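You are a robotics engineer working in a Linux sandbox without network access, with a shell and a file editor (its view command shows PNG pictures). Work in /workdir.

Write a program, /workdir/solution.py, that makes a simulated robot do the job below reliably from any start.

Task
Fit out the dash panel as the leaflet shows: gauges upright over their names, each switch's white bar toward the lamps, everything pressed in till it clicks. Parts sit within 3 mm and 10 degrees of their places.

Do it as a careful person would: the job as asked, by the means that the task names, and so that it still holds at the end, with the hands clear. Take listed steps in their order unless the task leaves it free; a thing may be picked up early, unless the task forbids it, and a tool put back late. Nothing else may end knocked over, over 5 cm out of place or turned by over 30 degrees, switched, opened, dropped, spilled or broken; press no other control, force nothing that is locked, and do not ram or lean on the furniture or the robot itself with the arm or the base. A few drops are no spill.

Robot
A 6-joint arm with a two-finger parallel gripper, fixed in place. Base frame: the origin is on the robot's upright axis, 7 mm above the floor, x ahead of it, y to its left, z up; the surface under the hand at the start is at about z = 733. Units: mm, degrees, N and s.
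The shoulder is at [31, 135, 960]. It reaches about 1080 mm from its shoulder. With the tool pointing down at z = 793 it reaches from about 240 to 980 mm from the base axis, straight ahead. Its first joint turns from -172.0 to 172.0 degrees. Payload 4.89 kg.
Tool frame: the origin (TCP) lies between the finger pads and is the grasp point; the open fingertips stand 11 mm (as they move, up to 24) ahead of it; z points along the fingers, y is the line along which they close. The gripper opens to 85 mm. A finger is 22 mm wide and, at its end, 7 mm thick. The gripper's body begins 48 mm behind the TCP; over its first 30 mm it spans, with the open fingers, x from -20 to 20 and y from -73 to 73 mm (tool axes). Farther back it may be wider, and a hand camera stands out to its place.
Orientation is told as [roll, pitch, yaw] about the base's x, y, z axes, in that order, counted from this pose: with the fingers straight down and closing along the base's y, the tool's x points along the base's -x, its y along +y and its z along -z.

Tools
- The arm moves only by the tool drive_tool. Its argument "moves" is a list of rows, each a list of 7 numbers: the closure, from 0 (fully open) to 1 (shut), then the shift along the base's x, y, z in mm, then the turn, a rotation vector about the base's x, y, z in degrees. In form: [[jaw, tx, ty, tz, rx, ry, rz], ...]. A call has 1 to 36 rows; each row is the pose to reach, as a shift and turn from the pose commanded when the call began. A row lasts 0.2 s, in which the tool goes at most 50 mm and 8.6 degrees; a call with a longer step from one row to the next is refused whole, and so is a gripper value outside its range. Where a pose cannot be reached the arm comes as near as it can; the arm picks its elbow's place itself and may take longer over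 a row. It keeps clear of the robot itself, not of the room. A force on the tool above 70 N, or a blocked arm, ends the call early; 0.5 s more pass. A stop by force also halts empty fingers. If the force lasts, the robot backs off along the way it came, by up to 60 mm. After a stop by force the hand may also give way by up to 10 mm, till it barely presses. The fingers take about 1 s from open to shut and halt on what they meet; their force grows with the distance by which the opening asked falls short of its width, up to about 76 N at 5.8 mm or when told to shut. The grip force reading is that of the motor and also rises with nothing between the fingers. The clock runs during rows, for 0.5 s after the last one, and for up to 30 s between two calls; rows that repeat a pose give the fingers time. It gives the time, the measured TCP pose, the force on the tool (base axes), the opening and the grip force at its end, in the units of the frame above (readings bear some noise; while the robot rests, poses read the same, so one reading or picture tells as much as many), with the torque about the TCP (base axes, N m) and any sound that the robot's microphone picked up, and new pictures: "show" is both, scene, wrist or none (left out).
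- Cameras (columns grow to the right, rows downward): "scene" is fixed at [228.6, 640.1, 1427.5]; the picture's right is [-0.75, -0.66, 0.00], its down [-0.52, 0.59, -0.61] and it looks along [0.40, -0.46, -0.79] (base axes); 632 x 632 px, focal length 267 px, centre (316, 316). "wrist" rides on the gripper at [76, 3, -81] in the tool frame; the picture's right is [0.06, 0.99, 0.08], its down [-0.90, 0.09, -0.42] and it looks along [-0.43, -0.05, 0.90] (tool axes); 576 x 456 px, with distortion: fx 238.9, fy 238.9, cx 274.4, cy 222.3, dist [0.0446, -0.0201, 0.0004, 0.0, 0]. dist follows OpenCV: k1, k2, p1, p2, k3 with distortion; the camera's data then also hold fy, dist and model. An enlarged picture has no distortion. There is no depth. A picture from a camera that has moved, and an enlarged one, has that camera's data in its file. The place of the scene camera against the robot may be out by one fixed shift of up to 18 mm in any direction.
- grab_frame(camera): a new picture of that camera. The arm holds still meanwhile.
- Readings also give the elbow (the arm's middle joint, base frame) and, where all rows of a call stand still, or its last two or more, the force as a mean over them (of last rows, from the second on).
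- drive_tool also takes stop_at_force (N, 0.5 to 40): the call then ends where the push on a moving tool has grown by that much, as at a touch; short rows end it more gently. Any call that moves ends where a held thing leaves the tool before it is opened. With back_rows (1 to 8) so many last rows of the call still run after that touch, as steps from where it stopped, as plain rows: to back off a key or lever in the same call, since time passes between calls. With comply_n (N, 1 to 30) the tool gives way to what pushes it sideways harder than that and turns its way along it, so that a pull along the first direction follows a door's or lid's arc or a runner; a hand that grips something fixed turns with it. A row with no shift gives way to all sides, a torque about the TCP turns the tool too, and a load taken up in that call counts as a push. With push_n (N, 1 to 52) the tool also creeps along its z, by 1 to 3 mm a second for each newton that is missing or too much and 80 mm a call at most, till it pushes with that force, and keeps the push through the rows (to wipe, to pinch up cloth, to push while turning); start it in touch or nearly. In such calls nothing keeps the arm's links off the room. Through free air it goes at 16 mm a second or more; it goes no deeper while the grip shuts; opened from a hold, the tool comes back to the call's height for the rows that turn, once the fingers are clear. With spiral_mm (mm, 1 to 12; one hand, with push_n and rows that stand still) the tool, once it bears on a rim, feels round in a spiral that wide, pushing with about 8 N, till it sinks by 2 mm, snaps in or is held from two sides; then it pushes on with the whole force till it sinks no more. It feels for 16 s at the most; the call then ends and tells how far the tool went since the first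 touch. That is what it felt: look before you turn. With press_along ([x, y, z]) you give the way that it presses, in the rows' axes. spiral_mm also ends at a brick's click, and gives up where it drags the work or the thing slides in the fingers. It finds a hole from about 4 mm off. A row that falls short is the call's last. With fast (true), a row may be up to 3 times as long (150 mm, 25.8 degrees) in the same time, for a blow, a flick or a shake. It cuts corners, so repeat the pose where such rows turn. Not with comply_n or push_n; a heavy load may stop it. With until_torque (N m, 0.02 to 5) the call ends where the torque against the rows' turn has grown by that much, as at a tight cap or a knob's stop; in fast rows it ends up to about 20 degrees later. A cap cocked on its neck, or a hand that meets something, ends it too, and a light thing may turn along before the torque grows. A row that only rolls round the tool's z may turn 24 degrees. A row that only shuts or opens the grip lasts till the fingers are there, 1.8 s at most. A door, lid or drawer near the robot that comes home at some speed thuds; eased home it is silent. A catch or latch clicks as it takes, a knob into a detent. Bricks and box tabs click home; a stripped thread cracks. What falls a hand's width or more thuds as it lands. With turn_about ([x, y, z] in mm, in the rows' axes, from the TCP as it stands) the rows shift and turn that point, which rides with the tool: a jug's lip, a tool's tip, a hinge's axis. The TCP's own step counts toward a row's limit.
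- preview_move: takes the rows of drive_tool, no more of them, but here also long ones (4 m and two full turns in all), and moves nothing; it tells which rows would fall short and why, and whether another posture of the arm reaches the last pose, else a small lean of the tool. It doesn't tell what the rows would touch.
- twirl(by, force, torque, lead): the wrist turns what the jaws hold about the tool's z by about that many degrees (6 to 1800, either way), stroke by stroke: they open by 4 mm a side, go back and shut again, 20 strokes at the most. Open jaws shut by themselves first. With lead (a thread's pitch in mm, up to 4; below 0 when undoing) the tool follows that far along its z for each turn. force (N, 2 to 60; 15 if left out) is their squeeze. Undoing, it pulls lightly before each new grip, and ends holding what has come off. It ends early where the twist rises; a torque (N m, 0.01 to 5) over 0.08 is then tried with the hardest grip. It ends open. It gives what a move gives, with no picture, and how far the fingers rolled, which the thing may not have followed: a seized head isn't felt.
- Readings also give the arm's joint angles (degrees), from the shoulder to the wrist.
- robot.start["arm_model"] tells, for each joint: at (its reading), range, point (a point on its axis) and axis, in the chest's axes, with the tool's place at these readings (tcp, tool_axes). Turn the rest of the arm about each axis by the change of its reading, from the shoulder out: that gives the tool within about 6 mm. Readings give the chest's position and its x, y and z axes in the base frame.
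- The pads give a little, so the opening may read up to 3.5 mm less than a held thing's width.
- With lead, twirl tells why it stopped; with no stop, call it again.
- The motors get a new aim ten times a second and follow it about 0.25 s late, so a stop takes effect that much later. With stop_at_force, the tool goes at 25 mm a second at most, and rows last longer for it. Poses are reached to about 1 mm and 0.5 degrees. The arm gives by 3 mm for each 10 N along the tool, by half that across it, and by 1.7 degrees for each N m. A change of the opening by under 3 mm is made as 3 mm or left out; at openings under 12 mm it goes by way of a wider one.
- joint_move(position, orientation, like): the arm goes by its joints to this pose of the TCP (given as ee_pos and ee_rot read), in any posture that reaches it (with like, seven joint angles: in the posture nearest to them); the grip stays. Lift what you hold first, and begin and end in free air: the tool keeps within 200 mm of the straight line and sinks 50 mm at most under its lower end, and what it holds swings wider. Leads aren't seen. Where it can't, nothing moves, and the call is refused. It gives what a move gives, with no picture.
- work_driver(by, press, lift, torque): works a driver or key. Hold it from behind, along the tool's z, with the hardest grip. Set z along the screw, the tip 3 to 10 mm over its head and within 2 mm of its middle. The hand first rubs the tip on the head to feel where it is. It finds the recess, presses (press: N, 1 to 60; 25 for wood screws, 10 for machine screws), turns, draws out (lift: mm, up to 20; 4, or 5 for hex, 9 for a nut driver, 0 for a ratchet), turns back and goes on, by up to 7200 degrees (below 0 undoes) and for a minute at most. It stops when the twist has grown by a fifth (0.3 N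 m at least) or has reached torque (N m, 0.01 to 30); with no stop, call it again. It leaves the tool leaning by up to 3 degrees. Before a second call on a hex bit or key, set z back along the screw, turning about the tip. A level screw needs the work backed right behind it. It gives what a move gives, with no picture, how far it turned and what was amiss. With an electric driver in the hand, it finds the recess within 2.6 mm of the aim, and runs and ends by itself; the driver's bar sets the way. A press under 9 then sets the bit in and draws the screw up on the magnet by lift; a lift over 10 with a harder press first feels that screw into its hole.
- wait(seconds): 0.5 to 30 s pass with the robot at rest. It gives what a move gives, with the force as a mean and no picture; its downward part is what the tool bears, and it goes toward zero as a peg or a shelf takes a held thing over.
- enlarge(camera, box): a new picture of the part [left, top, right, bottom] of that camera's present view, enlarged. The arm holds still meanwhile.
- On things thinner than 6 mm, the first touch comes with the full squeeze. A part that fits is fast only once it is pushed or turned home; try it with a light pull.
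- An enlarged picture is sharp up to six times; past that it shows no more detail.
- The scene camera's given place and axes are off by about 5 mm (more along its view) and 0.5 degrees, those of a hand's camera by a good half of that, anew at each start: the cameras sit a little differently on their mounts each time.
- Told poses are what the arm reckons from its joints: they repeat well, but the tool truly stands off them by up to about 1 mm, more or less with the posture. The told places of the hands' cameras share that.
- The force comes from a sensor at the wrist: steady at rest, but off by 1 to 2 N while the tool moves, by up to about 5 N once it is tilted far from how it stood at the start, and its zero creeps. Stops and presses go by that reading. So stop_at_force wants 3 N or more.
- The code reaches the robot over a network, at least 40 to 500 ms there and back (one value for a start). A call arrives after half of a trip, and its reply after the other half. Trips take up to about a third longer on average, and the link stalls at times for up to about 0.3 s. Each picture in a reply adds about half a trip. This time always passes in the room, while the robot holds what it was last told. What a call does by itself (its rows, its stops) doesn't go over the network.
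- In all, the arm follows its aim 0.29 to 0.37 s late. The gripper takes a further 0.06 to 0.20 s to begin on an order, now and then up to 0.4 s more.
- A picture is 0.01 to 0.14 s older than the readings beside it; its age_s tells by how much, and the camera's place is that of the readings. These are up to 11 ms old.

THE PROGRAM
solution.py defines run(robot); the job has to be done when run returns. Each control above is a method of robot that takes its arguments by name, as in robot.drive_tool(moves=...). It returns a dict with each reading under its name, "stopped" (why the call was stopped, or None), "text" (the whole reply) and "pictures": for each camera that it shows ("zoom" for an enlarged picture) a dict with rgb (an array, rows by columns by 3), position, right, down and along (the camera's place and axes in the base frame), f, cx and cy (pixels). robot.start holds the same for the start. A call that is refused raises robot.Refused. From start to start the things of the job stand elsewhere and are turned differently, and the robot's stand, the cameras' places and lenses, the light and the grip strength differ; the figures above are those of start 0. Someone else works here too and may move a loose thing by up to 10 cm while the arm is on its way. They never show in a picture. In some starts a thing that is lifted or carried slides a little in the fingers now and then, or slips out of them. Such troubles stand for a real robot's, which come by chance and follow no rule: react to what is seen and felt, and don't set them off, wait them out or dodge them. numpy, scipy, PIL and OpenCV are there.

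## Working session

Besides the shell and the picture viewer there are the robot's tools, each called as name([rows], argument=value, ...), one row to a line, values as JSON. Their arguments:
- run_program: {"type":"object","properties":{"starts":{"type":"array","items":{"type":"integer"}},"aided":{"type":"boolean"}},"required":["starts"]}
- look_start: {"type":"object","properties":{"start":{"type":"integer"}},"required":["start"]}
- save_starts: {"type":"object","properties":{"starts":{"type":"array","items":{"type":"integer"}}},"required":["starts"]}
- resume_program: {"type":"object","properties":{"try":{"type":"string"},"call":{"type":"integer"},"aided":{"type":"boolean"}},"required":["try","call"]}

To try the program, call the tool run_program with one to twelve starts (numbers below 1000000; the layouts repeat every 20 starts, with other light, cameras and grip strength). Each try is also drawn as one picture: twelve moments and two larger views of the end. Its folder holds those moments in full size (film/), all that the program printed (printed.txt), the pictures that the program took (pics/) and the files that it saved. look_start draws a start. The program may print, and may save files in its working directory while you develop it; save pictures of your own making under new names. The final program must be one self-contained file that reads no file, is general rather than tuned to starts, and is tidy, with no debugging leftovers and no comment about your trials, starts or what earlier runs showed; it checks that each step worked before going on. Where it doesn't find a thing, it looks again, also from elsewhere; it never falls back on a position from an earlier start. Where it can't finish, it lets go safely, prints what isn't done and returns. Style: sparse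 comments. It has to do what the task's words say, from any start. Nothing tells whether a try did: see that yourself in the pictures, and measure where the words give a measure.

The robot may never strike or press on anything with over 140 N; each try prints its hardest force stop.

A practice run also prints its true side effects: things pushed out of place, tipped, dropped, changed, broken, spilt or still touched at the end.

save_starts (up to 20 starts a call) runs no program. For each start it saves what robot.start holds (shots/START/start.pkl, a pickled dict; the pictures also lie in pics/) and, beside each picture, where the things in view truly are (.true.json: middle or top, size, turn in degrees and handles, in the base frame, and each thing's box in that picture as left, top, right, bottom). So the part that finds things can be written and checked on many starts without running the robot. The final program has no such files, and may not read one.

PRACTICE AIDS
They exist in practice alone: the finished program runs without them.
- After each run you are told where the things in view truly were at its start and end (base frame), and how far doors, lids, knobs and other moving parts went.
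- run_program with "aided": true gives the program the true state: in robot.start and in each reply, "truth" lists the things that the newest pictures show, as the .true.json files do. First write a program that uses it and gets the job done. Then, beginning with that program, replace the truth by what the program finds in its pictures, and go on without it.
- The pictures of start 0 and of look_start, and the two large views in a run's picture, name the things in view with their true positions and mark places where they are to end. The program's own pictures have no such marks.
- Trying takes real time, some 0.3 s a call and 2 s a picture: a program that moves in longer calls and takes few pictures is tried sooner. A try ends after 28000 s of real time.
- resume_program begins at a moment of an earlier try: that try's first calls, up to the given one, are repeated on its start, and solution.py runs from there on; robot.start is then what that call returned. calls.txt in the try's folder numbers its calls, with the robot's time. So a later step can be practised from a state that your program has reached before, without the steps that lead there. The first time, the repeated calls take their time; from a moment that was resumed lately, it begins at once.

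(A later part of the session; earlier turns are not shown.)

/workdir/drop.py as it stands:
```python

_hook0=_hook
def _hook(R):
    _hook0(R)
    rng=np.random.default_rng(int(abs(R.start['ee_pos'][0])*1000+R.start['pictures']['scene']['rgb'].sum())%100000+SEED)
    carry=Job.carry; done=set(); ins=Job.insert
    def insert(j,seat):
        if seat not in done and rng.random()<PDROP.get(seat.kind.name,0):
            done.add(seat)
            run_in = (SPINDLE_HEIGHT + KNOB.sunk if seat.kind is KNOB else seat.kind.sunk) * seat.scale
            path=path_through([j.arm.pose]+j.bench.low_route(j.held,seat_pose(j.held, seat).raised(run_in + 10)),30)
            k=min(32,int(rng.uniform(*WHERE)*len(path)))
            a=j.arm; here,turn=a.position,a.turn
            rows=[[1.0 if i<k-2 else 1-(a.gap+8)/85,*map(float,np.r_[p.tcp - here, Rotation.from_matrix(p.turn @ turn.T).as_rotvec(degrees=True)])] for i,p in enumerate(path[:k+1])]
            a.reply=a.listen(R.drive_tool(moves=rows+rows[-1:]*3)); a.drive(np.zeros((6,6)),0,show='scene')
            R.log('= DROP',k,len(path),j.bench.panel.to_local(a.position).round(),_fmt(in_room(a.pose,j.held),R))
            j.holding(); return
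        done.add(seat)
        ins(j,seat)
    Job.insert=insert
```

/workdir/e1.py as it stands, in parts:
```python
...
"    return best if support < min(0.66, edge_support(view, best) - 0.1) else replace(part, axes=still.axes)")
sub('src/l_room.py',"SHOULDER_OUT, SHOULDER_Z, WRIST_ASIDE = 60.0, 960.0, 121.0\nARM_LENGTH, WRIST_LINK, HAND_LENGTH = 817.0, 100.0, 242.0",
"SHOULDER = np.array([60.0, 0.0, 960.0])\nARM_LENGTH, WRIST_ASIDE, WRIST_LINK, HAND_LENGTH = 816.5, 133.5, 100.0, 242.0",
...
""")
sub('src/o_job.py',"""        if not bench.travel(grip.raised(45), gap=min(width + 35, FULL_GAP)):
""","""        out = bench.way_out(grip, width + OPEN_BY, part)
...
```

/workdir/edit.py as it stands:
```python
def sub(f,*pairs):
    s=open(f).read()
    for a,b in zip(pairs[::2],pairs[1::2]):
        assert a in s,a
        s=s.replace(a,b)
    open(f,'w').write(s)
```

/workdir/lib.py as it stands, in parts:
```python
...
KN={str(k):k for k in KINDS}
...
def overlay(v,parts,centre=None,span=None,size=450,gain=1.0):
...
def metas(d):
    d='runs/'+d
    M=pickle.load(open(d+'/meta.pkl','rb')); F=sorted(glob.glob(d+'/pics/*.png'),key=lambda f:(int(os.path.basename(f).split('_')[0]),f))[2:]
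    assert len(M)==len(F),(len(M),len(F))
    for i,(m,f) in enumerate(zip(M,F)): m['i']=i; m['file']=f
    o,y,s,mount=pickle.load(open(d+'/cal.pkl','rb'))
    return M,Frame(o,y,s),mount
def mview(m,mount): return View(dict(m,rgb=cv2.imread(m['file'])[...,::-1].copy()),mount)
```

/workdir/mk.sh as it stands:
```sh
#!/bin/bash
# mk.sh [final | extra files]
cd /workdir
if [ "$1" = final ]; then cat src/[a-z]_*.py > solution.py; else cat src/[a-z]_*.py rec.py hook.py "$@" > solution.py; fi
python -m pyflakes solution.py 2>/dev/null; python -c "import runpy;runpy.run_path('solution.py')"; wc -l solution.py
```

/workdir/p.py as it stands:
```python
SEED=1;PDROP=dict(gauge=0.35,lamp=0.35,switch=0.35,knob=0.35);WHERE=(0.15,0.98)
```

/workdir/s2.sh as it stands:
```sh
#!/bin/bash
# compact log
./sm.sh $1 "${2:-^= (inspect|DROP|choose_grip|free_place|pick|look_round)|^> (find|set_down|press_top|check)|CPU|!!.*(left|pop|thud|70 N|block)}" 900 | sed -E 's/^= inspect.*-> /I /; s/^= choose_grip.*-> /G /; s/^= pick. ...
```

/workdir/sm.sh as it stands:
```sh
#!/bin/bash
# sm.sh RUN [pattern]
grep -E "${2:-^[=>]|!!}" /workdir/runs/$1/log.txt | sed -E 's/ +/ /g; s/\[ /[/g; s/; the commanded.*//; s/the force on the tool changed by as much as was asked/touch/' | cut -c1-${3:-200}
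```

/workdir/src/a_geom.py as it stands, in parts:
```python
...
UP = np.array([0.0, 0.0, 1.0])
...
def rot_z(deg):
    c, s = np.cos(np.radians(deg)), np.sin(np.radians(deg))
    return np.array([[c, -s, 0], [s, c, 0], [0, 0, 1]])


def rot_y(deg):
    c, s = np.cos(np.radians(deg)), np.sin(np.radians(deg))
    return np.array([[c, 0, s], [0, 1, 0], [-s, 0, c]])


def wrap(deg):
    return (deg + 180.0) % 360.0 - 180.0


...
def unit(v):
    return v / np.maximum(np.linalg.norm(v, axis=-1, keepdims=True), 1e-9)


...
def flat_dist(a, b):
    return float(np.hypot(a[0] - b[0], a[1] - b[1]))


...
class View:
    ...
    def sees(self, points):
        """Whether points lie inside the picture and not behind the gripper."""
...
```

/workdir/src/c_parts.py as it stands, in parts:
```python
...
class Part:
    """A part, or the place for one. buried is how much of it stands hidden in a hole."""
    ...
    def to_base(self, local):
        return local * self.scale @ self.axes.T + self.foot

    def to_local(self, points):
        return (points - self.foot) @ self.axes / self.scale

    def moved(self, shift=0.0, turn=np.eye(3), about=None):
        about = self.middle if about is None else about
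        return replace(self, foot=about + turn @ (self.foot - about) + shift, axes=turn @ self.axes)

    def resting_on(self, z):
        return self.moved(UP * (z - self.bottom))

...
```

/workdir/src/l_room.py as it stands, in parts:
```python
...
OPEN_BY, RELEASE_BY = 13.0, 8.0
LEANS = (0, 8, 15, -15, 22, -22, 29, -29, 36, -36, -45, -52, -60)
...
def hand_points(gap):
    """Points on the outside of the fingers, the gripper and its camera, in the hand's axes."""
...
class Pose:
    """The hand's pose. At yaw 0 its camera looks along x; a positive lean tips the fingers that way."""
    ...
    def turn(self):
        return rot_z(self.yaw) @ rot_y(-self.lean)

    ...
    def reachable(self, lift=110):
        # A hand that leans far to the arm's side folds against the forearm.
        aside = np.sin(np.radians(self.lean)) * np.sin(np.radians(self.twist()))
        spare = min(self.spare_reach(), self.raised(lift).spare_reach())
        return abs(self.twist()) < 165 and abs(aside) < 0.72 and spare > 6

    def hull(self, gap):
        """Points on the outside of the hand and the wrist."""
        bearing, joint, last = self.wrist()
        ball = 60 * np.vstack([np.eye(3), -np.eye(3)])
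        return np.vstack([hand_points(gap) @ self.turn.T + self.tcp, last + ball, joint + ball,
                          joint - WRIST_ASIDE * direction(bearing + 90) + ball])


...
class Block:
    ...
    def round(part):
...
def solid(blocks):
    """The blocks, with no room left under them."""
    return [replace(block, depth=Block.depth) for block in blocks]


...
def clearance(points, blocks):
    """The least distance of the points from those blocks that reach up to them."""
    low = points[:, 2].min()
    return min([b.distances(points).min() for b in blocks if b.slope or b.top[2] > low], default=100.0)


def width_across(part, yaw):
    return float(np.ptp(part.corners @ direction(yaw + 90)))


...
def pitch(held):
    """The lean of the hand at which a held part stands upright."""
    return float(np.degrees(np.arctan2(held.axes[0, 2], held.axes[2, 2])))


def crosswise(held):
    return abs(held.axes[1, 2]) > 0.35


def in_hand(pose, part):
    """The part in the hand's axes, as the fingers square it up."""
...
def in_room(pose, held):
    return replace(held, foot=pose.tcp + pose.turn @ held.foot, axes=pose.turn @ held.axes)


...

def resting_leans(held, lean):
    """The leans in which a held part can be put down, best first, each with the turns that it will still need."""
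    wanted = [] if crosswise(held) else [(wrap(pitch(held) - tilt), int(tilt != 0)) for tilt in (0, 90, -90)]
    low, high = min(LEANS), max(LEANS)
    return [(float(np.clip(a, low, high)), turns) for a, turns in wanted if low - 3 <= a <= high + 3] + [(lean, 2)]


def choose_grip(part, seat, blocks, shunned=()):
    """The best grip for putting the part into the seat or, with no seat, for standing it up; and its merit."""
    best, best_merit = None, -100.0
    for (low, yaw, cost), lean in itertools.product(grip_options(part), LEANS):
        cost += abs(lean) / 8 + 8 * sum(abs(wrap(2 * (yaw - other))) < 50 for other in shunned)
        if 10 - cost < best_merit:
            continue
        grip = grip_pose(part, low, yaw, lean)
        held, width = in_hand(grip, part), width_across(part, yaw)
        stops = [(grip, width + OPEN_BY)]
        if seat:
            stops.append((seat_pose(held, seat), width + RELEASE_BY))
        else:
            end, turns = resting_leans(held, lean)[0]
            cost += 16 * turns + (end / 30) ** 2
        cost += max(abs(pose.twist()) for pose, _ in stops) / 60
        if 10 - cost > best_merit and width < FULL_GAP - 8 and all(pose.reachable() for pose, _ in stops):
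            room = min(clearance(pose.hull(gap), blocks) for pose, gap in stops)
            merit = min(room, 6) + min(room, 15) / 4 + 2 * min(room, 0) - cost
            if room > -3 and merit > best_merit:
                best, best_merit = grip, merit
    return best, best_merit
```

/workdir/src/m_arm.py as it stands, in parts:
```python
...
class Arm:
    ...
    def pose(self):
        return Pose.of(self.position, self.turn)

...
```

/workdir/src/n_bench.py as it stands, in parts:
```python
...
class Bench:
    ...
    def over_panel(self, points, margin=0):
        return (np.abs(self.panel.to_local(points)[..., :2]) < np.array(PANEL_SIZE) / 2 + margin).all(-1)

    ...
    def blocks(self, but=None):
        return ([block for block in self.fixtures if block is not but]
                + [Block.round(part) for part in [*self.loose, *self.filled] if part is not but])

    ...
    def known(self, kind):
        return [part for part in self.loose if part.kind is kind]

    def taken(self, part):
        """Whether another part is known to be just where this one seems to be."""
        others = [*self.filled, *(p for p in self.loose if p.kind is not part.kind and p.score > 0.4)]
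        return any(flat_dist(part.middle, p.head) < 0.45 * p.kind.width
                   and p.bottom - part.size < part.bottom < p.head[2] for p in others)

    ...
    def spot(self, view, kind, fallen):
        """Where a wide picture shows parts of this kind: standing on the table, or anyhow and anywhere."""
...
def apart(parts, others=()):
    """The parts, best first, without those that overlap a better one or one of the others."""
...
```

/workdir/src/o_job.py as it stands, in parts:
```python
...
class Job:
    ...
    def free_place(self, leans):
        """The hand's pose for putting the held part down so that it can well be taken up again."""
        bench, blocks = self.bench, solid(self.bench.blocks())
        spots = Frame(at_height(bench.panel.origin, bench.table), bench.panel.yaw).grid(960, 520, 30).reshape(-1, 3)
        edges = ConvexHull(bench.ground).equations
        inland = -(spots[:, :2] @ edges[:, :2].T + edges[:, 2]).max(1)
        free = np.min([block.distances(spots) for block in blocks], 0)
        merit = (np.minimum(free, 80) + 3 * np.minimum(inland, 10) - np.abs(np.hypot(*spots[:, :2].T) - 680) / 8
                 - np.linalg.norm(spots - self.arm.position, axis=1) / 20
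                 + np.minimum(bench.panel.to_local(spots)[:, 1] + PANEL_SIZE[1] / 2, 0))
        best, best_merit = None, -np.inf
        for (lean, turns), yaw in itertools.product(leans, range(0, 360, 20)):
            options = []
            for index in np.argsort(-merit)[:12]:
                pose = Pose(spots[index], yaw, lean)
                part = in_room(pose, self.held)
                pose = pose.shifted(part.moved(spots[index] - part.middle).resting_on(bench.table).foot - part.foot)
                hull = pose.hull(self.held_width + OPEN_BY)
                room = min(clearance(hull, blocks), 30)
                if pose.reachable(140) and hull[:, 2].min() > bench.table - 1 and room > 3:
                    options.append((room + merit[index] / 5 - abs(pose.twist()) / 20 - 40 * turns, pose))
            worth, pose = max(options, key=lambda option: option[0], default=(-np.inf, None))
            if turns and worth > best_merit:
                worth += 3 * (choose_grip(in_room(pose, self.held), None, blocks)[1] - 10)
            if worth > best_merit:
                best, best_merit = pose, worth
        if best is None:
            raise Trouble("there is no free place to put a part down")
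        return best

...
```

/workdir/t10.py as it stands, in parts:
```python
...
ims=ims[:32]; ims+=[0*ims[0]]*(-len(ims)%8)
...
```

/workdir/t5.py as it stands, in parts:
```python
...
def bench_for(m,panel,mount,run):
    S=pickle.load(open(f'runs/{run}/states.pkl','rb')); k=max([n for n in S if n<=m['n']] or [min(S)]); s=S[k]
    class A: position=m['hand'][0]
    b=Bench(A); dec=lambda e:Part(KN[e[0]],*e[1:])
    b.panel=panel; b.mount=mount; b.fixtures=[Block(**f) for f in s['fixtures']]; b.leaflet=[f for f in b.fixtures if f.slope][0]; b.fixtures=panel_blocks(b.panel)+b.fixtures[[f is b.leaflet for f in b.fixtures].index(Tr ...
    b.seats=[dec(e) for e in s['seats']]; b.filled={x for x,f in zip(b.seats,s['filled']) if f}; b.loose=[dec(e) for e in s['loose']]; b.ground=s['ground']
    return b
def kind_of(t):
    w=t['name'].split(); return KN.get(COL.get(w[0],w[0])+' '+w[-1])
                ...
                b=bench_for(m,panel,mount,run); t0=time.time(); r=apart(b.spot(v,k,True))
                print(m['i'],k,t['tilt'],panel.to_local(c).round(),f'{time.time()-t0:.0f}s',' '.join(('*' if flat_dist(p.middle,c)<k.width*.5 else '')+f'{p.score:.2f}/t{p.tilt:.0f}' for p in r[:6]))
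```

```bash
cd /workdir && sed -n 473,545p runs/025_start48/log.txt | grep -vE '# pic|^= (identify|choose_grip|look_round)|STATE' | sed -E 's/ +/ /g; s/^= (inspect|pick).*-> /= \1 /' | cut -c1-190; grep -n '# pic' runs/025_start48/log.txt | awk -F: '$1>495 && $1<515'
```

```text
= DROP 7 21 [202. 41. 46.] <blue lamp [ 458.3 -625.9 828.4] y11 t0 s0.77 | err [15.3 30.1 78.4] y164 t81>
 # 307 826.3 set_gap<holding<insert<handle [458.5, -626.3, 857.8] [0.2, 0.1, -58.4] F [0.25, 0.02, -1.04] g 0.0 44.4
 # 308 829.4 shift<holding<insert<handle [458.9, -627.1, 887.4] [0.2, 0.1, -58.4] F [0.34, 0.55, -0.82] g 0.0 44.2
> find blue lamp
 # 309 831.2 move<travel<find [501.8, -601.1, 907.4] [-0.3, 0.1, -53.9] F [0.2, 0.6, -0.4] g 85.2 0.0
 # 311 834.8 move<travel<inspect [483.9, -612.4, 907.9] [0.4, -0.1, -55.4] F [0.7, 0.9, -0.4] g 85.2 0.1
 # 313 837.1 move<travel<inspect [401.5, -669.9, 907.4] [-0.1, 0.0, -55.4] F [0.8, 0.8, -0.3] g 85.2 0.1
= inspect <blue lamp [ 442.5 -654.5 750.3] y132 t76 s0.90 | err [-0.5 1.5 0.3] y164 t81>
> pick <blue lamp [ 442.5 -654.5 750.3] y132 t76 s0.90 Pose([ 440.3 -651.3 777.3] y304 l-29)
 # 315 841.9 move<travel<pick [440.2, -650.7, 821.6] [0.1, 29.1, -55.8] F [-0.2, -0.4, -1.0] g 57.2 0.1
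= edge_support <blue lamp [ 442.3 -654.7 750.3] y133 t76 s0.90 | err [-0.7 1.3 0.3] y164 t81> -> 0.97
 # 317 844.1 move<pick [440.7, -651.9, 799.8] [0.0, 28.9, -55.8] F [-0.5, -0.2, -0.8] g 35.2 0.1
 # 318 846.0 move<pick [440.0, -652.2, 786.0] [-0.1, 28.9, -55.9] F [0.0, -0.3, -0.2] g 35.2 0.0 !!stopped in row 6: the force on the tool changed by as much as was asked; the commanded pose
 # 319 848.0 move<pick [440.1, -651.7, 835.9] [0.0, 28.9, -55.8] F [-0.6, -0.1, -1.4] g 35.2 0.0
= pick False
> find blue lamp
 # 320 850.4 move<travel<find [481.2, -621.7, 907.8] [0.0, 0.2, -55.9] F [0.3, 0.5, -0.5] g 84.8 0.0
 # 323 854.3 move<travel<inspect [399.1, -673.4, 906.6] [0.1, -0.2, -55.5] F [0.3, 1.1, -0.4] g 84.8 0.0
= inspect <blue lamp [ 442.4 -654.4 750.3] y121 t77 s0.88 | err [-0.6 1.6 0.3] y164 t81>
> pick <blue lamp [ 442.4 -654.4 750.3] y121 t77 s0.88 Pose([ 439.6 -655.3 772.8] y364 l15)
 # 325 860.1 move<travel<pick [440.3, -655.4, 818.2] [-0.1, -15.0, 3.8] F [0.8, 0.7, -0.4] g 74.8 0.0
= edge_support <blue lamp [ 441.4 -655.1 750.3] y122 t77 s0.88 | err [-1.6 0.9 0.3] y164 t81> -> 0.91
 # 327 862.3 move<pick [438.4, -655.7, 795.1] [0.0, -14.9, 5.6] F [1.1, 0.8, -0.6] g 52.8 0.1
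 # 328 864.4 move<pick [438.8, -656.3, 772.3] [0.0, -14.9, 5.6] F [1.1, 0.7, -0.3] g 52.8 0.1
 # 329 867.0 set_gap<pick [435.2, -656.2, 784.6] [-0.4, -14.9, 5.6] F [-1.32, 1.96, 5.14] g 0.0 44.8 !!stopped in row 1: the force on the tool passed its limit at 70 N (the readings are from
 # 330 869.1 set_gap<pick [434.9, -655.2, 784.2] [-0.4, -15.0, 5.6] F [0.95, 0.73, -0.55] g 53.2 0.1
 # 331 871.0 move<pick [438.5, -656.3, 833.8] [0.1, -14.9, 5.4] F [0.8, 0.9, -0.8] g 53.2 0.0
= pick False
> find blue lamp
 # 332 874.4 move<travel<find [481.4, -621.7, 907.7] [0.0, 0.0, -55.8] F [0.5, 0.6, -0.4] g 85.2 0.0
 # 335 878.4 move<travel<inspect [404.2, -685.1, 907.9] [0.0, -0.1, -55.8] F [0.8, 0.7, -0.6] g 85.2 0.1
= inspect <blue lamp [ 448.2 -668.2 750.1] y122 t77 s0.91 | err [-0.8 1.8 0.1] y130 t81>
> pick <blue lamp [ 448.2 -668.2 750.1] y122 t77 s0.91 Pose([ 444.6 -664.9 765.6] y324 l22)
 # 337 883.6 move<travel<pick [444.8, -665.1, 810.3] [-0.2, -22.0, -35.7] F [1.2, 1.5, -0.4] g 62.0 0.1
= edge_support <blue lamp [ 446.9 -668. 750.1] y122 t77 s0.91 | err [-2.1 2. 0.1] y130 t81> -> 0.90
 # 339 885.1 move<pick [443.4, -664.5, 794.0] [-0.2, -22.0, -35.7] F [0.9, 1.3, -0.6] g 39.2 0.0
 # 340 887.4 move<pick [443.1, -664.5, 765.3] [0.3, -21.8, -35.6] F [1.1, 1.2, 0.0] g 39.2 0.1
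 # 341 889.3 set_gap<pick [443.0, -664.6, 765.2] [0.3, -21.9, -35.6] F [0.86, 1.21, -0.39] g 22.8 55.0
 # 342 890.8 move<pick [443.2, -665.6, 780.1] [0.0, -22.3, -35.5] F [0.9, 1.2, -1.0] g 22.8 54.5
= pick True
> set_down 
= free_place -> Pose([ 861.3 -156.7 766.4] y120 l-55)
 # 343 900.6 move<carry<set_down [827.6, -197.2, 792.6] [0.1, 48.9, 107.4] F [-0.6, 1.3, -1.5] g 22.8 54.6
 # 344 902.4 move<carry<set_down [860.5, -156.8, 790.9] [-0.2, 54.6, 119.8] F [-0.4, 1.5, -1.7] g 22.8 54.7
= follow_slide <blue lamp [ 867.2 -168.5 782. ] y-65 t0 s0.91 | err [-0.8 0.5 1. ] y-60 t7> -240.04 -> <blue lamp [ 867.8 -169.5 782.9] y-65 t3 s0.91 | err [-0.2 -0.5 1.9] y-60 t7>
 # 346 906.5 shift<set_down<handle [861.4, -156.9, 768.0] [-0.2, 54.6, 119.7] F [0.7, 1.8, -0.6] g 22.8 54.3 !!stopped in row 14: the force on the tool changed by as much as was asked; the c
 # 347 908.3 set_gap<set_down<handle [861.4, -156.9, 768.0] [-0.2, 54.6, 119.7] F [0.18, 1.8, -1.19] g 36.0 0.1
 # 348 910.0 shift<set_down<handle [861.3, -157.0, 817.6] [-0.2, 54.6, 119.7] F [0.0, 1.5, -1.9] g 36.0 0.0
499:  # pic 120 picture<look_round<find
501:  # pic 121 close_up<close_up<inspect<find
503:  # pic 122 close_up<close_up<inspect<find
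509:  # pic 123 close_up<close_up<pick
```

```bash
cd /workdir && cat > t19.py <<'E'
# offline: does the regrip planner stand a fallen part up?
from t5 import *
from multiprocessing import Pool
import collections
cv2.setNumThreads(1)
def one(a):
    run,seed=a; rng=np.random.default_rng(seed)
    M,panel,mount=metas(run); m=M[rng.integers(11,len(M)-15)]
    b=bench_for(m,panel,mount,run)
    k=next(s.kind for s in b.seats if s not in b.filled)
    if b.known(k): b.loose.remove(b.known(k)[0])
    class A: position=None
    j=Job.__new__(Job); j.bench=b; j.arm=A
    lie=85 if k.name=='gauge' else 81
    for _ in range(200):
        tilt,spin=(lie,rng.choice([0,90,180,-90])) if rng.random()<.7 or k.name=='lamp' else ((169,90) if k.name=='switch' else (180,0))
        c=panel.to_base([rng.uniform(-380,380),rng.uniform(-170,120),0])
        p=Part(k,c,rot_z(rng.uniform(0,360))@rot_y(tilt)@rot_z(spin),panel.scale); p=p.moved(c-p.middle)
        p=p.resting_on(b.face if b.over_panel(c,-15) else b.table)
        if np.hypot(*c[:2])<1030 and clearance(p.corners+UP,solid(b.blocks()))>1: break
    seat=next(s for s in b.seats if s not in b.filled)
    d=f'{run[-2:]}/{seed} {k} t{tilt} {panel.to_local(c).round()} r{np.hypot(*c[:2]):.0f}'; seq=[]
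    for n in range(6):
        if p.tilt<10: return d,('ok' if choose_grip(p,seat,b.blocks())[0] else 'noseat'),n,seq
        g,merit=choose_grip(p,None,b.blocks())
        if not g: return d,'nogrip',n,seq
        j.held=in_hand(g,p); j.held_width=width_across(p,g.yaw); A.position=g.tcp
        try: goal=j.free_place(resting_leans(j.held,g.lean))
        except Trouble: return d,'noplace',n,seq
        p=in_room(goal,j.held); t=p.tilt; seq.append((g.lean,round(goal.lean),round(t),round(flat_dist(g.tcp,goal.tcp))))
        new=0 if t<25 else (lie if t<140 else t)
        ax=unit(np.cross(UP,p.axes[:,2]))
        p=p.moved(turn=Rotation.from_rotvec(ax*(new-t),degrees=True).as_matrix()).resting_on(b.table)
    return d,'loop',n,seq
runs=[d[5:] for d in sorted(glob.glob('runs/02[014]_start*'))]
if __name__=='__main__':
  with Pool(2) as P: R=P.map(one,[(runs[i%len(runs)],i) for i in range(int(sys.argv[1]))],1)
  print(sorted(collections.Counter((r[1],r[2],' t8' in r[0]) for r in R).items()))
  for r in R:
    if r[1]!='ok' or r[2]>3: print(*r)
E
time python t19.py 200
```

```text
[(('loop', 5, False), 4), (('loop', 5, True), 3), (('ok', 1, True), 115), (('ok', 2, False), 37), (('ok', 2, True), 39), (('ok', 3, False), 2)]
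23/7 cream knob t180 [-376.   68.    0.] r967 loop 5 [(29, 29, 180, 107), (29, 29, 180, 1), (29, 29, 180, 1), (29, 29, 180, 1), (29, 29, 180, 1), (29, 29, 180, 1)]
23/39 cream knob t81 [-277.  -81.    0.] r799 loop 5 [(22, 31, 90, 83), (22, 31, 90, 2), (22, 31, 90, 2), (22, 31, 90, 2), (22, 31, 90, 2), (22, 31, 90, 2)]
35/52 cream knob t81 [  15. -168.    0.] r591 loop 5 [(22, 31, 90, 289), (22, 31, 90, 2), (22, 31, 90, 2), (22, 31, 90, 2), (22, 31, 90, 2), (22, 31, 90, 2)]
38/55 cream knob t81 [-123.    5.    0.] r815 loop 5 [(22, 31, 90, 403), (22, 31, 90, 4), (22, 31, 90, 2), (22, 31, 90, 2), (22, 31, 90, 2), (22, 31, 90, 2)]
18/99 cream knob t180 [-349.  -83.    0.] r856 loop 5 [(29, 29, 180, 38), (29, 29, 180, 0), (29, 29, 180, 1), (29, 29, 180, 0), (29, 29, 180, 1), (29, 29, 180, 0)]
34/179 cream knob t180 [ 350. -133.    0.] r623 loop 5 [(29, 29, 180, 47), (29, 29, 180, 1), (29, 29, 180, 1), (29, 29, 180, 1), (29, 29, 180, 1), (29, 29, 180, 1)]
38/183 cream knob t180 [ 143. -147.    0.] r605 loop 5 [(29, 29, 180, 142), (29, 29, 180, 3), (29, 29, 180, 3), (29, 29, 180, 2), (29, 29, 180, 3), (29, 29, 180, 3)]
real	4m10.537s
user	8m15.071s
sys	0m0.196s
```

```bash
cd /workdir && python - <<'E'
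from edit import sub
sub('src/l_room.py','''    wanted = [] if crosswise(held) else [(wrap(pitch(held) - tilt), int(tilt != 0)) for tilt in (0, 90, -90)]
    low, high = min(LEANS), max(LEANS)
    return [(float(np.clip(a, low, high)), turns) for a, turns in wanted if low - 3 <= a <= high + 3] + [(lean, 2)]
''','''    def lands_first(lean):
        up = Pose(held.foot, 0, lean).turn[2]
        return (held.corners @ up).min() < (hand_points(round(width_across(held, 0)) + OPEN_BY) @ up).min() + slack

    wanted = [] if crosswise(held) else [(wrap(pitch(held) - tilt), int(tilt != 0)) for tilt in (0, 90, -90)]
    low, high = min(LEANS), max(LEANS)
    leans = [(float(np.clip(a, low, high)), turns) for a, turns in wanted if low - 3 <= a <= high + 3]
    return [(a, turns) for a, turns in leans if lands_first(a)] + [(lean, 2)]
''','def resting_leans(held, lean):','def resting_leans(held, lean, slack=1.0):',
'end, turns = resting_leans(held, lean)[0]','end, turns = resting_leans(held, lean, slack=-0.5)[0]')
sub('src/o_job.py','''                hull = pose.hull(self.held_width + OPEN_BY)
                room = min(clearance(hull, blocks), 30)
                if pose.reachable(140) and hull[:, 2].min() > bench.table - 1 and room > 3:''','''                room = min(clearance(pose.hull(self.held_width + OPEN_BY), blocks), 30)
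                if pose.reachable(140) and room > 3:''')
E
sed -i "s/if r\[1\]!='ok' or r\[2\]>3: print(\*r)/if r[1]!='ok' or r[2]>2: print(*r)/" t19.py; time python t19.py 260
```

```text
[(('ok', 1, True), 151), (('ok', 2, False), 50), (('ok', 2, True), 55), (('ok', 3, False), 4)]
23/7 cream knob t180 [-376.   68.    0.] r967 ok 3 [(-52, 36, 92, 72), (8, -1, 90, 605), (-45, 36, 0, 30)]
18/35 green gauge t180 [-256.  114.    0.] r966 ok 3 [(29, -60, 91, 132), (8, 3, 90, 44), (22, -60, 3, 30)]
18/99 cream knob t180 [-349.  -83.    0.] r856 ok 3 [(-52, 36, 92, 47), (8, -1, 90, 3), (-45, 36, 0, 24)]
21/197 black switch t169 [228.  -4.   0.] r718 ok 3 [(0, 0, 169, 116), (22, -57, 90, 15), (22, -59, 0, 28)]
real	3m19.937s
user	6m37.262s
sys	0m0.172s
```

```bash
cd /workdir && python - <<'E'
from edit import sub
sub('src/l_room.py','def resting_leans(held, lean, slack=1.0):','def resting_leans(held, lean, slack=1.5):',
'@ up).min() + slack\n','@ up).min() + slack - 0.5\n',
'''        return (held.corners @ up).min() < (hand_points(round(width_across(held, 0)) + OPEN_BY) @ up).min() + slack - 0.5
''','''        hand = hand_points(round(width_across(held, 0)) + OPEN_BY)
        return (hand @ up).min() - (held.corners @ up).min() > 0.5 - slack
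''',
'''for a, turns in wanted if low - 3 <= a <= high + 3]''','''for a, turns in wanted if max(low - a, a - high) <= 3 + slack]''',
'slack=-0.5)','slack=0)')
E
awk 'length>120{print FILENAME": "FNR}' src/*.py; echo 'SEED=2;PDROP=dict(gauge=0.4,lamp=0.35,switch=0.35,knob=0.5);WHERE=(0.15,0.98)' > p.py; ./mk.sh p.py drop.py
```

```text
1733 solution.py
```

run_program(starts=[51,52,53,54], aided=true)

```text
start 51: the program ran to its end; ended at 2205 s after 1073 calls; force stops 0; side effects: none; picture: runs/026_start51/film.png
truly, at the start (base frame, mm): fuel gauge middle [687.0, 431.0, 765.0], turned -51.0 degrees; oil gauge middle [779.0, 424.0, 771.0], turned -132.0 degrees; water gauge middle [829.0, 502.0, 769.0], turned -122.0 degrees; volts gauge middle [709.0, 511.0, 767.0], turned -107.0 degrees; green warning lamp middle [835.0, -218.0, 771.0], turned 6.0 degrees; red warning lamp middle [806.0, -117.0, 771.0], turned -113.0 degrees; blue warning lamp middle [820.0, -167.0, 771.0], turned 1.0 degrees; black rocker switch middle [534.0, -12.0, 761.0], turned -61.0 degrees; black rocker switch middle [534.0, 425.0, 761.0], turned -136.0 degrees; red rocker switch middle [499.0, -157.0, 761.0], turned 64.0 degrees; black rocker switch middle [591.0, -81.0, 761.0], turned -61.0 degrees; black rocker switch middle [565.0, -268.0, 761.0], turned 108.0 degrees; cream knob middle [643.0, -98.0, 755.0], turned -104.0 degrees; cream knob middle [631.0, 509.0, 755.0], turned -106.0 degrees; lamp block middle [828.0, -193.0, 754.0], turned -74.0 degrees
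truly, at the end (base frame, mm): fuel gauge middle [775.0, 289.0, 803.0], turned -93.0 degrees; oil gauge middle [771.0, 206.0, 797.0], turned -94.0 degrees; water gauge middle [809.0, 249.0, 845.0], turned -70.0 degrees; volts gauge middle [762.0, 42.0, 801.0], turned -93.0 degrees; green warning lamp middle [701.0, 258.0, 811.0], turned 29.0 degrees; red warning lamp middle [697.0, 199.0, 811.0], turned -88.0 degrees; blue warning lamp middle [694.0, 140.0, 811.0], turned 18.0 degrees; orange warning lamp middle [691.0, 81.0, 811.0], turned -17.0 degrees; black rocker switch middle [642.0, 123.0, 811.0], turned -93.0 degrees; black rocker switch middle [648.0, 221.0, 811.0], turned -93.0 degrees; red rocker switch middle [645.0, 172.0, 811.0], turned -93.0 degrees; black rocker switch middle [640.0, 75.0, 811.0], turned -93.0 degrees; black rocker switch middle [650.0, 269.0, 811.0], turned -94.0 degrees; cream knob middle [661.0, 321.0, 828.0], turned -87.0 degrees; cream knob middle [802.0, 427.0, 756.0], turned -3.0 degrees; leaflet middle [984.0, 211.0, 882.0], turned -89.0 degrees
Not done: the blue gauge for place 3 is not fitted; the cream knob for place 15 is not fitted.

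start 52: the program ran to its end; ended at 789 s after 423 calls; force stops 0; side effects: none; picture: runs/026_start52/film.png
truly, at the start (base frame, mm): fuel gauge middle [672.0, 426.0, 755.0], turned -111.0 degrees; oil gauge middle [801.0, 427.0, 761.0], turned -123.0 degrees; water gauge middle [826.0, 515.0, 759.0], turned -47.0 degrees; volts gauge middle [681.0, 499.0, 757.0], turned -102.0 degrees; green warning lamp middle [862.0, -164.0, 761.0], turned 78.0 degrees; red warning lamp middle [879.0, -119.0, 761.0], turned 92.0 degrees; blue warning lamp middle [846.0, -209.0, 761.0], turned 143.0 degrees; orange warning lamp middle [895.0, -73.0, 761.0], turned 94.0 degrees; black rocker switch middle [638.0, 572.0, 752.0], turned 85.0 degrees; black rocker switch middle [716.0, -208.0, 752.0], turned -79.0 degrees; red rocker switch middle [702.0, -259.0, 752.0], turned -88.0 degrees; black rocker switch middle [552.0, 366.0, 752.0], turned -115.0 degrees; black rocker switch middle [778.0, -123.0, 752.0], turned -110.0 degrees; cream knob middle [589.0, -126.0, 746.0], turned -53.0 degrees; cream knob middle [665.0, -63.0, 746.0], turned -82.0 degrees
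truly, at the end (base frame, mm): fuel gauge middle [787.0, 269.0, 790.0], turned -92.0 degrees; oil gauge middle [783.0, 194.0, 784.0], turned -93.0 degrees; water gauge middle [779.0, 119.0, 786.0], turned -94.0 degrees; volts gauge middle [775.0, 44.0, 788.0], turned -93.0 degrees; green warning lamp middle [719.0, 241.0, 798.0], turned 47.0 degrees; red warning lamp middle [716.0, 187.0, 798.0], turned 59.0 degrees; blue warning lamp middle [713.0, 133.0, 798.0], turned 160.0 degrees; orange warning lamp middle [710.0, 79.0, 798.0], turned 101.0 degrees; black rocker switch middle [673.0, 251.0, 797.0], turned -93.0 degrees; black rocker switch middle [666.0, 118.0, 797.0], turned -93.0 degrees; red rocker switch middle [668.0, 162.0, 797.0], turned -93.0 degrees; black rocker switch middle [670.0, 207.0, 797.0], turned -93.0 degrees; black rocker switch middle [663.0, 74.0, 797.0], turned -93.0 degrees; cream knob middle [682.0, 299.0, 813.0], turned -37.0 degrees; cream knob middle [668.0, 25.0, 813.0], turned -5.0 degrees; leaflet middle [1024.0, 268.0, 859.0], turned -99.0 degrees
The panel is fitted out and every part clicked.

start 53: the program ran to its end; ended at 1173 s after 638 calls; force stops 0; side effects: none; picture: runs/026_start53/film.png
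truly, at the start (base frame, mm): fuel gauge middle [689.0, 502.0, 761.0], turned -69.0 degrees; oil gauge middle [796.0, 342.0, 767.0], turned -122.0 degrees; water gauge middle [833.0, 467.0, 765.0], turned -62.0 degrees; volts gauge middle [677.0, 411.0, 763.0], turned -99.0 degrees; green warning lamp middle [767.0, -223.0, 767.0], turned 69.0 degrees; red warning lamp middle [759.0, -270.0, 767.0], turned -127.0 degrees; blue warning lamp middle [750.0, -317.0, 767.0], turned 178.0 degrees; orange warning lamp middle [776.0, -175.0, 767.0], turned 54.0 degrees; black rocker switch middle [693.0, -128.0, 758.0], turned -70.0 degrees; black rocker switch middle [670.0, -190.0, 758.0], turned -81.0 degrees; red rocker switch middle [558.0, 452.0, 758.0], turned -3.0 degrees; black rocker switch middle [549.0, -47.0, 758.0], turned -47.0 degrees; black rocker switch middle [679.0, -328.0, 758.0], turned 110.0 degrees; cream knob middle [536.0, 324.0, 752.0], turned -105.0 degrees; cream knob middle [604.0, -217.0, 752.0], turned -80.0 degrees
truly, at the end (base frame, mm): fuel gauge middle [784.0, 232.0, 796.0], turned -95.0 degrees; oil gauge middle [777.0, 157.0, 790.0], turned -96.0 degrees; water gauge middle [769.0, 83.0, 792.0], turned -96.0 degrees; volts gauge middle [762.0, 8.0, 794.0], turned -95.0 degrees; green warning lamp middle [715.0, 207.0, 804.0], turned 39.0 degrees; red warning lamp middle [709.0, 153.0, 804.0], turned -160.0 degrees; blue warning lamp middle [704.0, 99.0, 804.0], turned -157.0 degrees; orange warning lamp middle [699.0, 46.0, 804.0], turned 68.0 degrees; black rocker switch middle [657.0, 87.0, 803.0], turned -96.0 degrees; black rocker switch middle [665.0, 175.0, 803.0], turned -96.0 degrees; red rocker switch middle [661.0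, 131.0, 803.0], turned -96.0 degrees; black rocker switch middle [669.0, 219.0, 803.0], turned -96.0 degrees; black rocker switch middle [652.0, 43.0, 803.0], turned -96.0 degrees; cream knob middle [654.0, -6.0, 819.0], turned 130.0 degrees; cream knob middle [681.0, 266.0, 819.0], turned -55.0 degrees; leaflet middle [964.0, 103.0, 882.0], turned -102.0 degrees
The panel is fitted out and every part clicked.

start 54: the program ran to its end; ended at 577 s after 272 calls; force stops 0; side effects: none; picture: runs/026_start54/film.png
truly, at the start (base frame, mm): fuel gauge middle [930.0, 487.0, 761.0], turned -75.0 degrees; oil gauge middle [760.0, 523.0, 767.0], turned -96.0 degrees; water gauge middle [787.0, 376.0, 765.0], turned -98.0 degrees; volts gauge middle [908.0, 393.0, 763.0], turned -113.0 degrees; green warning lamp middle [753.0, -169.0, 767.0], turned -67.0 degrees; red warning lamp middle [761.0, -123.0, 767.0], turned -37.0 degrees; blue warning lamp middle [746.0, -216.0, 767.0], turned 25.0 degrees; orange warning lamp middle [738.0, -262.0, 767.0], turned -114.0 degrees; black rocker switch middle [691.0, -94.0, 758.0], turned -84.0 degrees; black rocker switch middle [641.0, 344.0, 758.0], turned 87.0 degrees; red rocker switch middle [663.0, -158.0, 758.0], turned 55.0 degrees; black rocker switch middle [610.0, -54.0, 758.0], turned -87.0 degrees; black rocker switch middle [540.0, -47.0, 758.0], turned -60.0 degrees; cream knob middle [625.0, -250.0, 752.0], turned -127.0 degrees; cream knob middle [712.0, 373.0, 752.0], turned -85.0 degrees; lamp block middle [750.0, -193.0, 752.0], turned -99.0 degrees
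truly, at the end (base frame, mm): fuel gauge middle [815.0, 240.0, 795.0], turned -97.0 degrees; oil gauge middle [807.0, 167.0, 790.0], turned -96.0 degrees; water gauge middle [764.0, 134.0, 830.0], turned 172.0 degrees; volts gauge middle [821.0, 402.0, 768.0], turned -79.0 degrees; green warning lamp middle [753.0, -169.0, 767.0], turned -67.0 degrees; red warning lamp middle [761.0, -123.0, 767.0], turned -37.0 degrees; blue warning lamp middle [746.0, -216.0, 767.0], turned 25.0 degrees; orange warning lamp middle [738.0, -262.0, 767.0], turned -114.0 degrees; black rocker switch middle [691.0, -94.0, 758.0], turned -84.0 degrees; black rocker switch middle [641.0, 344.0, 758.0], turned 87.0 degrees; red rocker switch middle [663.0, -158.0, 758.0], turned 55.0 degrees; black rocker switch middle [610.0, -54.0, 758.0], turned -87.0 degrees; black rocker switch middle [540.0, -47.0, 758.0], turned -60.0 degrees; cream knob middle [625.0, -250.0, 752.0], turned -127.0 degrees; cream knob middle [712.0, 373.0, 752.0], turned -85.0 degrees; leaflet middle [1026.0, -6.0, 878.0], turned -82.0 degrees
Not done: the arm was stopped while carrying a part; the blue gauge for place 3 is not fitted; the red gauge for place 4 is not fitted; the green lamp for place 5 is not fitted; the red lamp for place 6 is not fitted; the blue lamp for place 7 is not fitted; the orange lamp for place 8 is not fitted; the black switch for place 9 is not fitted; the black switch for place 10 is not fitted; the red switch for place 11 is not fitted; the black switch for place 12 is not fitted; the black switch for place 13 is not fitted; the cream knob for place 14 is not fitted; the cream knob for place 15 is not fitted.
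```

```bash
cd /workdir; grep -c '= DROP' runs/026_*/log.txt; ./s2.sh 026_start54 '^= (inspect|DROP|pick|free_place)|^> (check)|!!.*(left|pop|thud|70 N|block)' 130 | awk '/DROP/{n++} n>=1' | uniq -c | head -24; grep -vE '^= choose_grip' runs/026_start54/log.txt | tail -11 | sed -E 's/ +/ /g' | cut -c1-330 | head -4
```

```text
runs/026_start51/log.txt:3
runs/026_start52/log.txt:4
runs/026_start53/log.txt:4
runs/026_start54/log.txt:3
      1 = DROP 9 23 [-248 0. 59.] <780 366 822] y-96 t0 s0.70 | err [12.9 -61.4 55.9] y-98 t0>
      1 I <767 427 766] y-98 t0 s0.73 | err [-1. -1. -0.4] y-98 t0>
      1 P True
      1 I <797 357 764] y-90 t0 s0.73 | err [-0.9 -0.9 -0.3] y-91 t0>
      1 P True
      1 = DROP 14 18 [3. 49. 84.] <800 127 847] y-96 t0 s0.73 | err [-9.1 -49.1 10.7] y-93 t0>
     23 I None
      1 I <906 391 762] y-114 t0 s0.76 | err [-1.3 -1.2 -0.2] y-113 t0>
      1 P True
      1 = DROP 7 26 [-194 59. 69.] <832 310 834] y-103 t0 s0.76 | err [-13.6 -29.4 71.9] y-102 t0>
      1 I <845 339 762] y-102 t0 s0.73 | err [-0.8 -0.6 -0.2] y-102 t0>
      1 P True
      1 = free_place -> Pose([815 400 795] y20 l0)
 # 266 561.0 move<carry<insert [790.3, 23.1, 873.3] [0.5, -0.4, 63.3] F [1.1, 4.4, 13.2] g 53.6 33.0
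> set_down 
= free_place -> Pose([815.2 400.9 795.6] y20 l0)
 # 267 567.1 move<carry<set_down [815.1, 400.1, 814.2] [-0.5, -0.2, 20.4] F [0.4, -0.7, -0.5] g 53.6 33.4
```

```bash
cd /workdir && ./s2.sh 026_start51 '^= (inspect|DROP|pick)|^> (check|find)|!!.*(left|pop|thud|70 N|block)' 120 | awk '/DROP/{n++} n>=1' | uniq -c | grep -A9 -E 'find (blue gauge|cream knob)' | head -56
```

```text
      1 > find blue gauge
      7 I None
      1 > find red gauge
      1 I <708 510 766] y-106 t0 s0.76 | err [-0.2 -0.9 -0.6] y-107 t0>
      1 P True
      1 > find green lamp
      1 I <833 -218 770] y0 t0 s0.82 | err [-1.1 -0.2 -0.3] y6 t0>
      1 P True
      1 > find red lamp
      1 I <804 -116 770] y0 t0 s0.77 | err [-1.2 0.1 -0.3] y-113 t0>
--
      1 > find blue gauge
      7 I None
      1 > check [<775 288 802] y-93 t0 s0.00
      1 > find blue gauge
      8 I None
      1 > check [<775 288 802] y-93 t0 s0.00
      1 > find blue gauge
      8 I None
      1 > find black switch
      1 I <564 -267 760] y108 t0 s0.68 | err [-0.1 0.5 -0.5] y108 t0>
      1 P True
      1 > find black switch
      1 I <534 425 760] y-137 t0 s0.71 | err [0.6 0.1 -0.5] y-136 t0>
      1 P True
      1 > find red switch
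      1 I <499 -156 760] y64 t0 s0.76 | err [-0. 0.3 -0.5] y64 t0>
--
      1 > find cream knob
      1 I <631 508 753] y0 t0 s0.50 | err [0.1 -0.5 -1.2] y-106 t0>
      1 P True
      1 = DROP 13 17 [-164 -51. 54.] <671 344 850] y-21 t0 s0.50 | err [-130 -82.5 94.2] y-3 t81>
      1 > find cream knob
      2 I None
      1 I <643 -98. 753] y0 t0 s0.39 | err [0.2 0. -1.2] y-104 t0>
      1 P True
      1 > find cream knob
     13 I None
      1 > check [<775 288 802] y-93 t0 s0.00
      1 > find blue gauge
     11 I None
      1 > find cream knob
     13 I None
      1 > check [<775 288 802] y-93 t0 s0.00
      1 > find blue gauge
     10 I None
      1 > find cream knob
     12 I None
      1 > check [<775 288 802] y-93 t0 s0.00
```

```bash
cd /workdir && cat > t20.py <<'E'
# t20.py run kind [run kind...]: wide pictures + close-ups round a fallen part while it was sought
from t5 import *
rows=[]
for run,kn in zip(sys.argv[1::2],sys.argv[2::2]):
    M,panel,mount=metas(run); k=KN[kn]; ims=[]; nz=nw=0
    for m in M:
        if not m['tag'].startswith('find '+kn): continue
        T=[t for t in m['truth'] or [] if kind_of(t) is k and (t['tilt']>5 or t['centre'][2]>panel.origin[2]+16)]
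        if not T: continue
        t=T[0]; c=np.array(t['centre']); v=mview(m,mount)
        if not v.sees(c): continue
        b=bench_for(m,panel,mount,run)
        if m['cam']=='wrist' and nw<3:
            nw+=1; r=apart(b.spot(v,k,True))
            print(run[-2:],m['i'],k,t['tilt'],panel.to_local(c).round(),' '.join(('*' if flat_dist(p.middle,c)<k.width*.5 else '')+f'{p.score:.2f}/t{p.tilt:.0f}'+'T'*b.taken(p) for p in r[:6]))
        elif m['cam']!='wrist' and nz<3 and 'inspect' in m['who']: nz+=1
        else: continue
        im=overlay(v,[],c,k.width*2+70,200); cv2.putText(im,f"{m['i']} {m['cam']}",(3,14),0,0.5,(0,255,255),1); ims.append(im)
    rows.append(np.hstack(ims+[np.zeros((200,200,3),np.uint8)]*(6-len(ims))))
cv2.imwrite('v/a.png',np.vstack(rows)[...,::-1])
E
python t20.py 026_start54 'blue gauge' 026_start51 'blue gauge' 026_start51 'cream knob'; python t10.py ident 0.6 026_start51 2>&1 | grep -E 'knob 0.[345]' | cut -c1-200|head -4;  grep -E '^ *# 26[78]' runs/026_start54/log.txt | cut -c1-200
```

```text
54 31 blue gauge 0 [-50.  53.  35.] *0.74/t0T 0.20/t30T 0.16/t145 0.16/t84 0.16/t84 0.12/t57
54 57 blue gauge 0 [-50.  53.  35.] 0.66/t30T 0.35/t115 0.29/t57T 0.29/t115 0.22/t115 0.20/t84
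54 69 blue gauge 0 [-50.  53.  35.] *0.72/t0T 0.41/t145T 0.23/t57T 0.21/t57 0.18/t57 0.16/t84
51 30 blue gauge 0 [-119.   51.   35.] *0.72/t0T 0.19/t57T 0.11/t115 0.09/t115 0.05/t84
51 40 blue gauge 0 [-119.   51.   35.] *0.70/t0T 0.28/t30T 0.25/t115 0.14/t84 0.12/t115 0.11/t145
51 48 blue gauge 0 [-119.   51.   35.] *0.68/t0T 0.31/t57 0.28/t30T 0.13/t115 0.11/t84 0.10/t115
51 209 cream knob 81 [-249.   68.  -54.] 0.21/t120 0.15/t58 0.13/t30 0.11/t84 0.07/t84 *0.07/t150
51 231 cream knob 81 [-249.   68.  -54.] 0.25/t120 0.12/t58 0.08/t58 *0.07/t84 0.06/t58 0.04/t84
51 234 cream knob 81 [-249.   68.  -54.] 0.22/t30 0.16/t58 0.13/t30 0.11/t58 *0.11/t84 0.09/t58
026_start51 205 cream knob 0.50 edge 0.93 pale 137.0 {'cream': (0.59, array([168., 186., 164.], dtype=float32))} spilt 0.0
026_start51 206 cream knob 0.50 edge 0.79 pale 150.0 {'cream': (0.44, array([175., 194., 170.], dtype=float32))} spilt 0.0
026_start51 215 cream knob 0.39 edge 0.88 pale 141.0 {'cream': (0.43, array([165., 183., 162.], dtype=float32))} spilt 0.0
026_start51 216 cream knob 0.39 edge 0.92 pale 135.0 {'cream': (0.42, array([158., 174., 153.], dtype=float32))} spilt 0.0
  # 267 567.1 move<carry<set_down [815.1, 400.1, 814.2] [-0.5, -0.2, 20.4] F [0.4, -0.7, -0.5] g 53.6 33.4
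  # 268 569.4 shift<withdraw [815.1, 399.7, 787.3] [-0.5, -0.3, 20.4] F [0.8, -0.3, 1.0] g 53.6 33.2 !!stopped in row 8: the force on the tool changed by as much as was asked; the commanded pose now l
```

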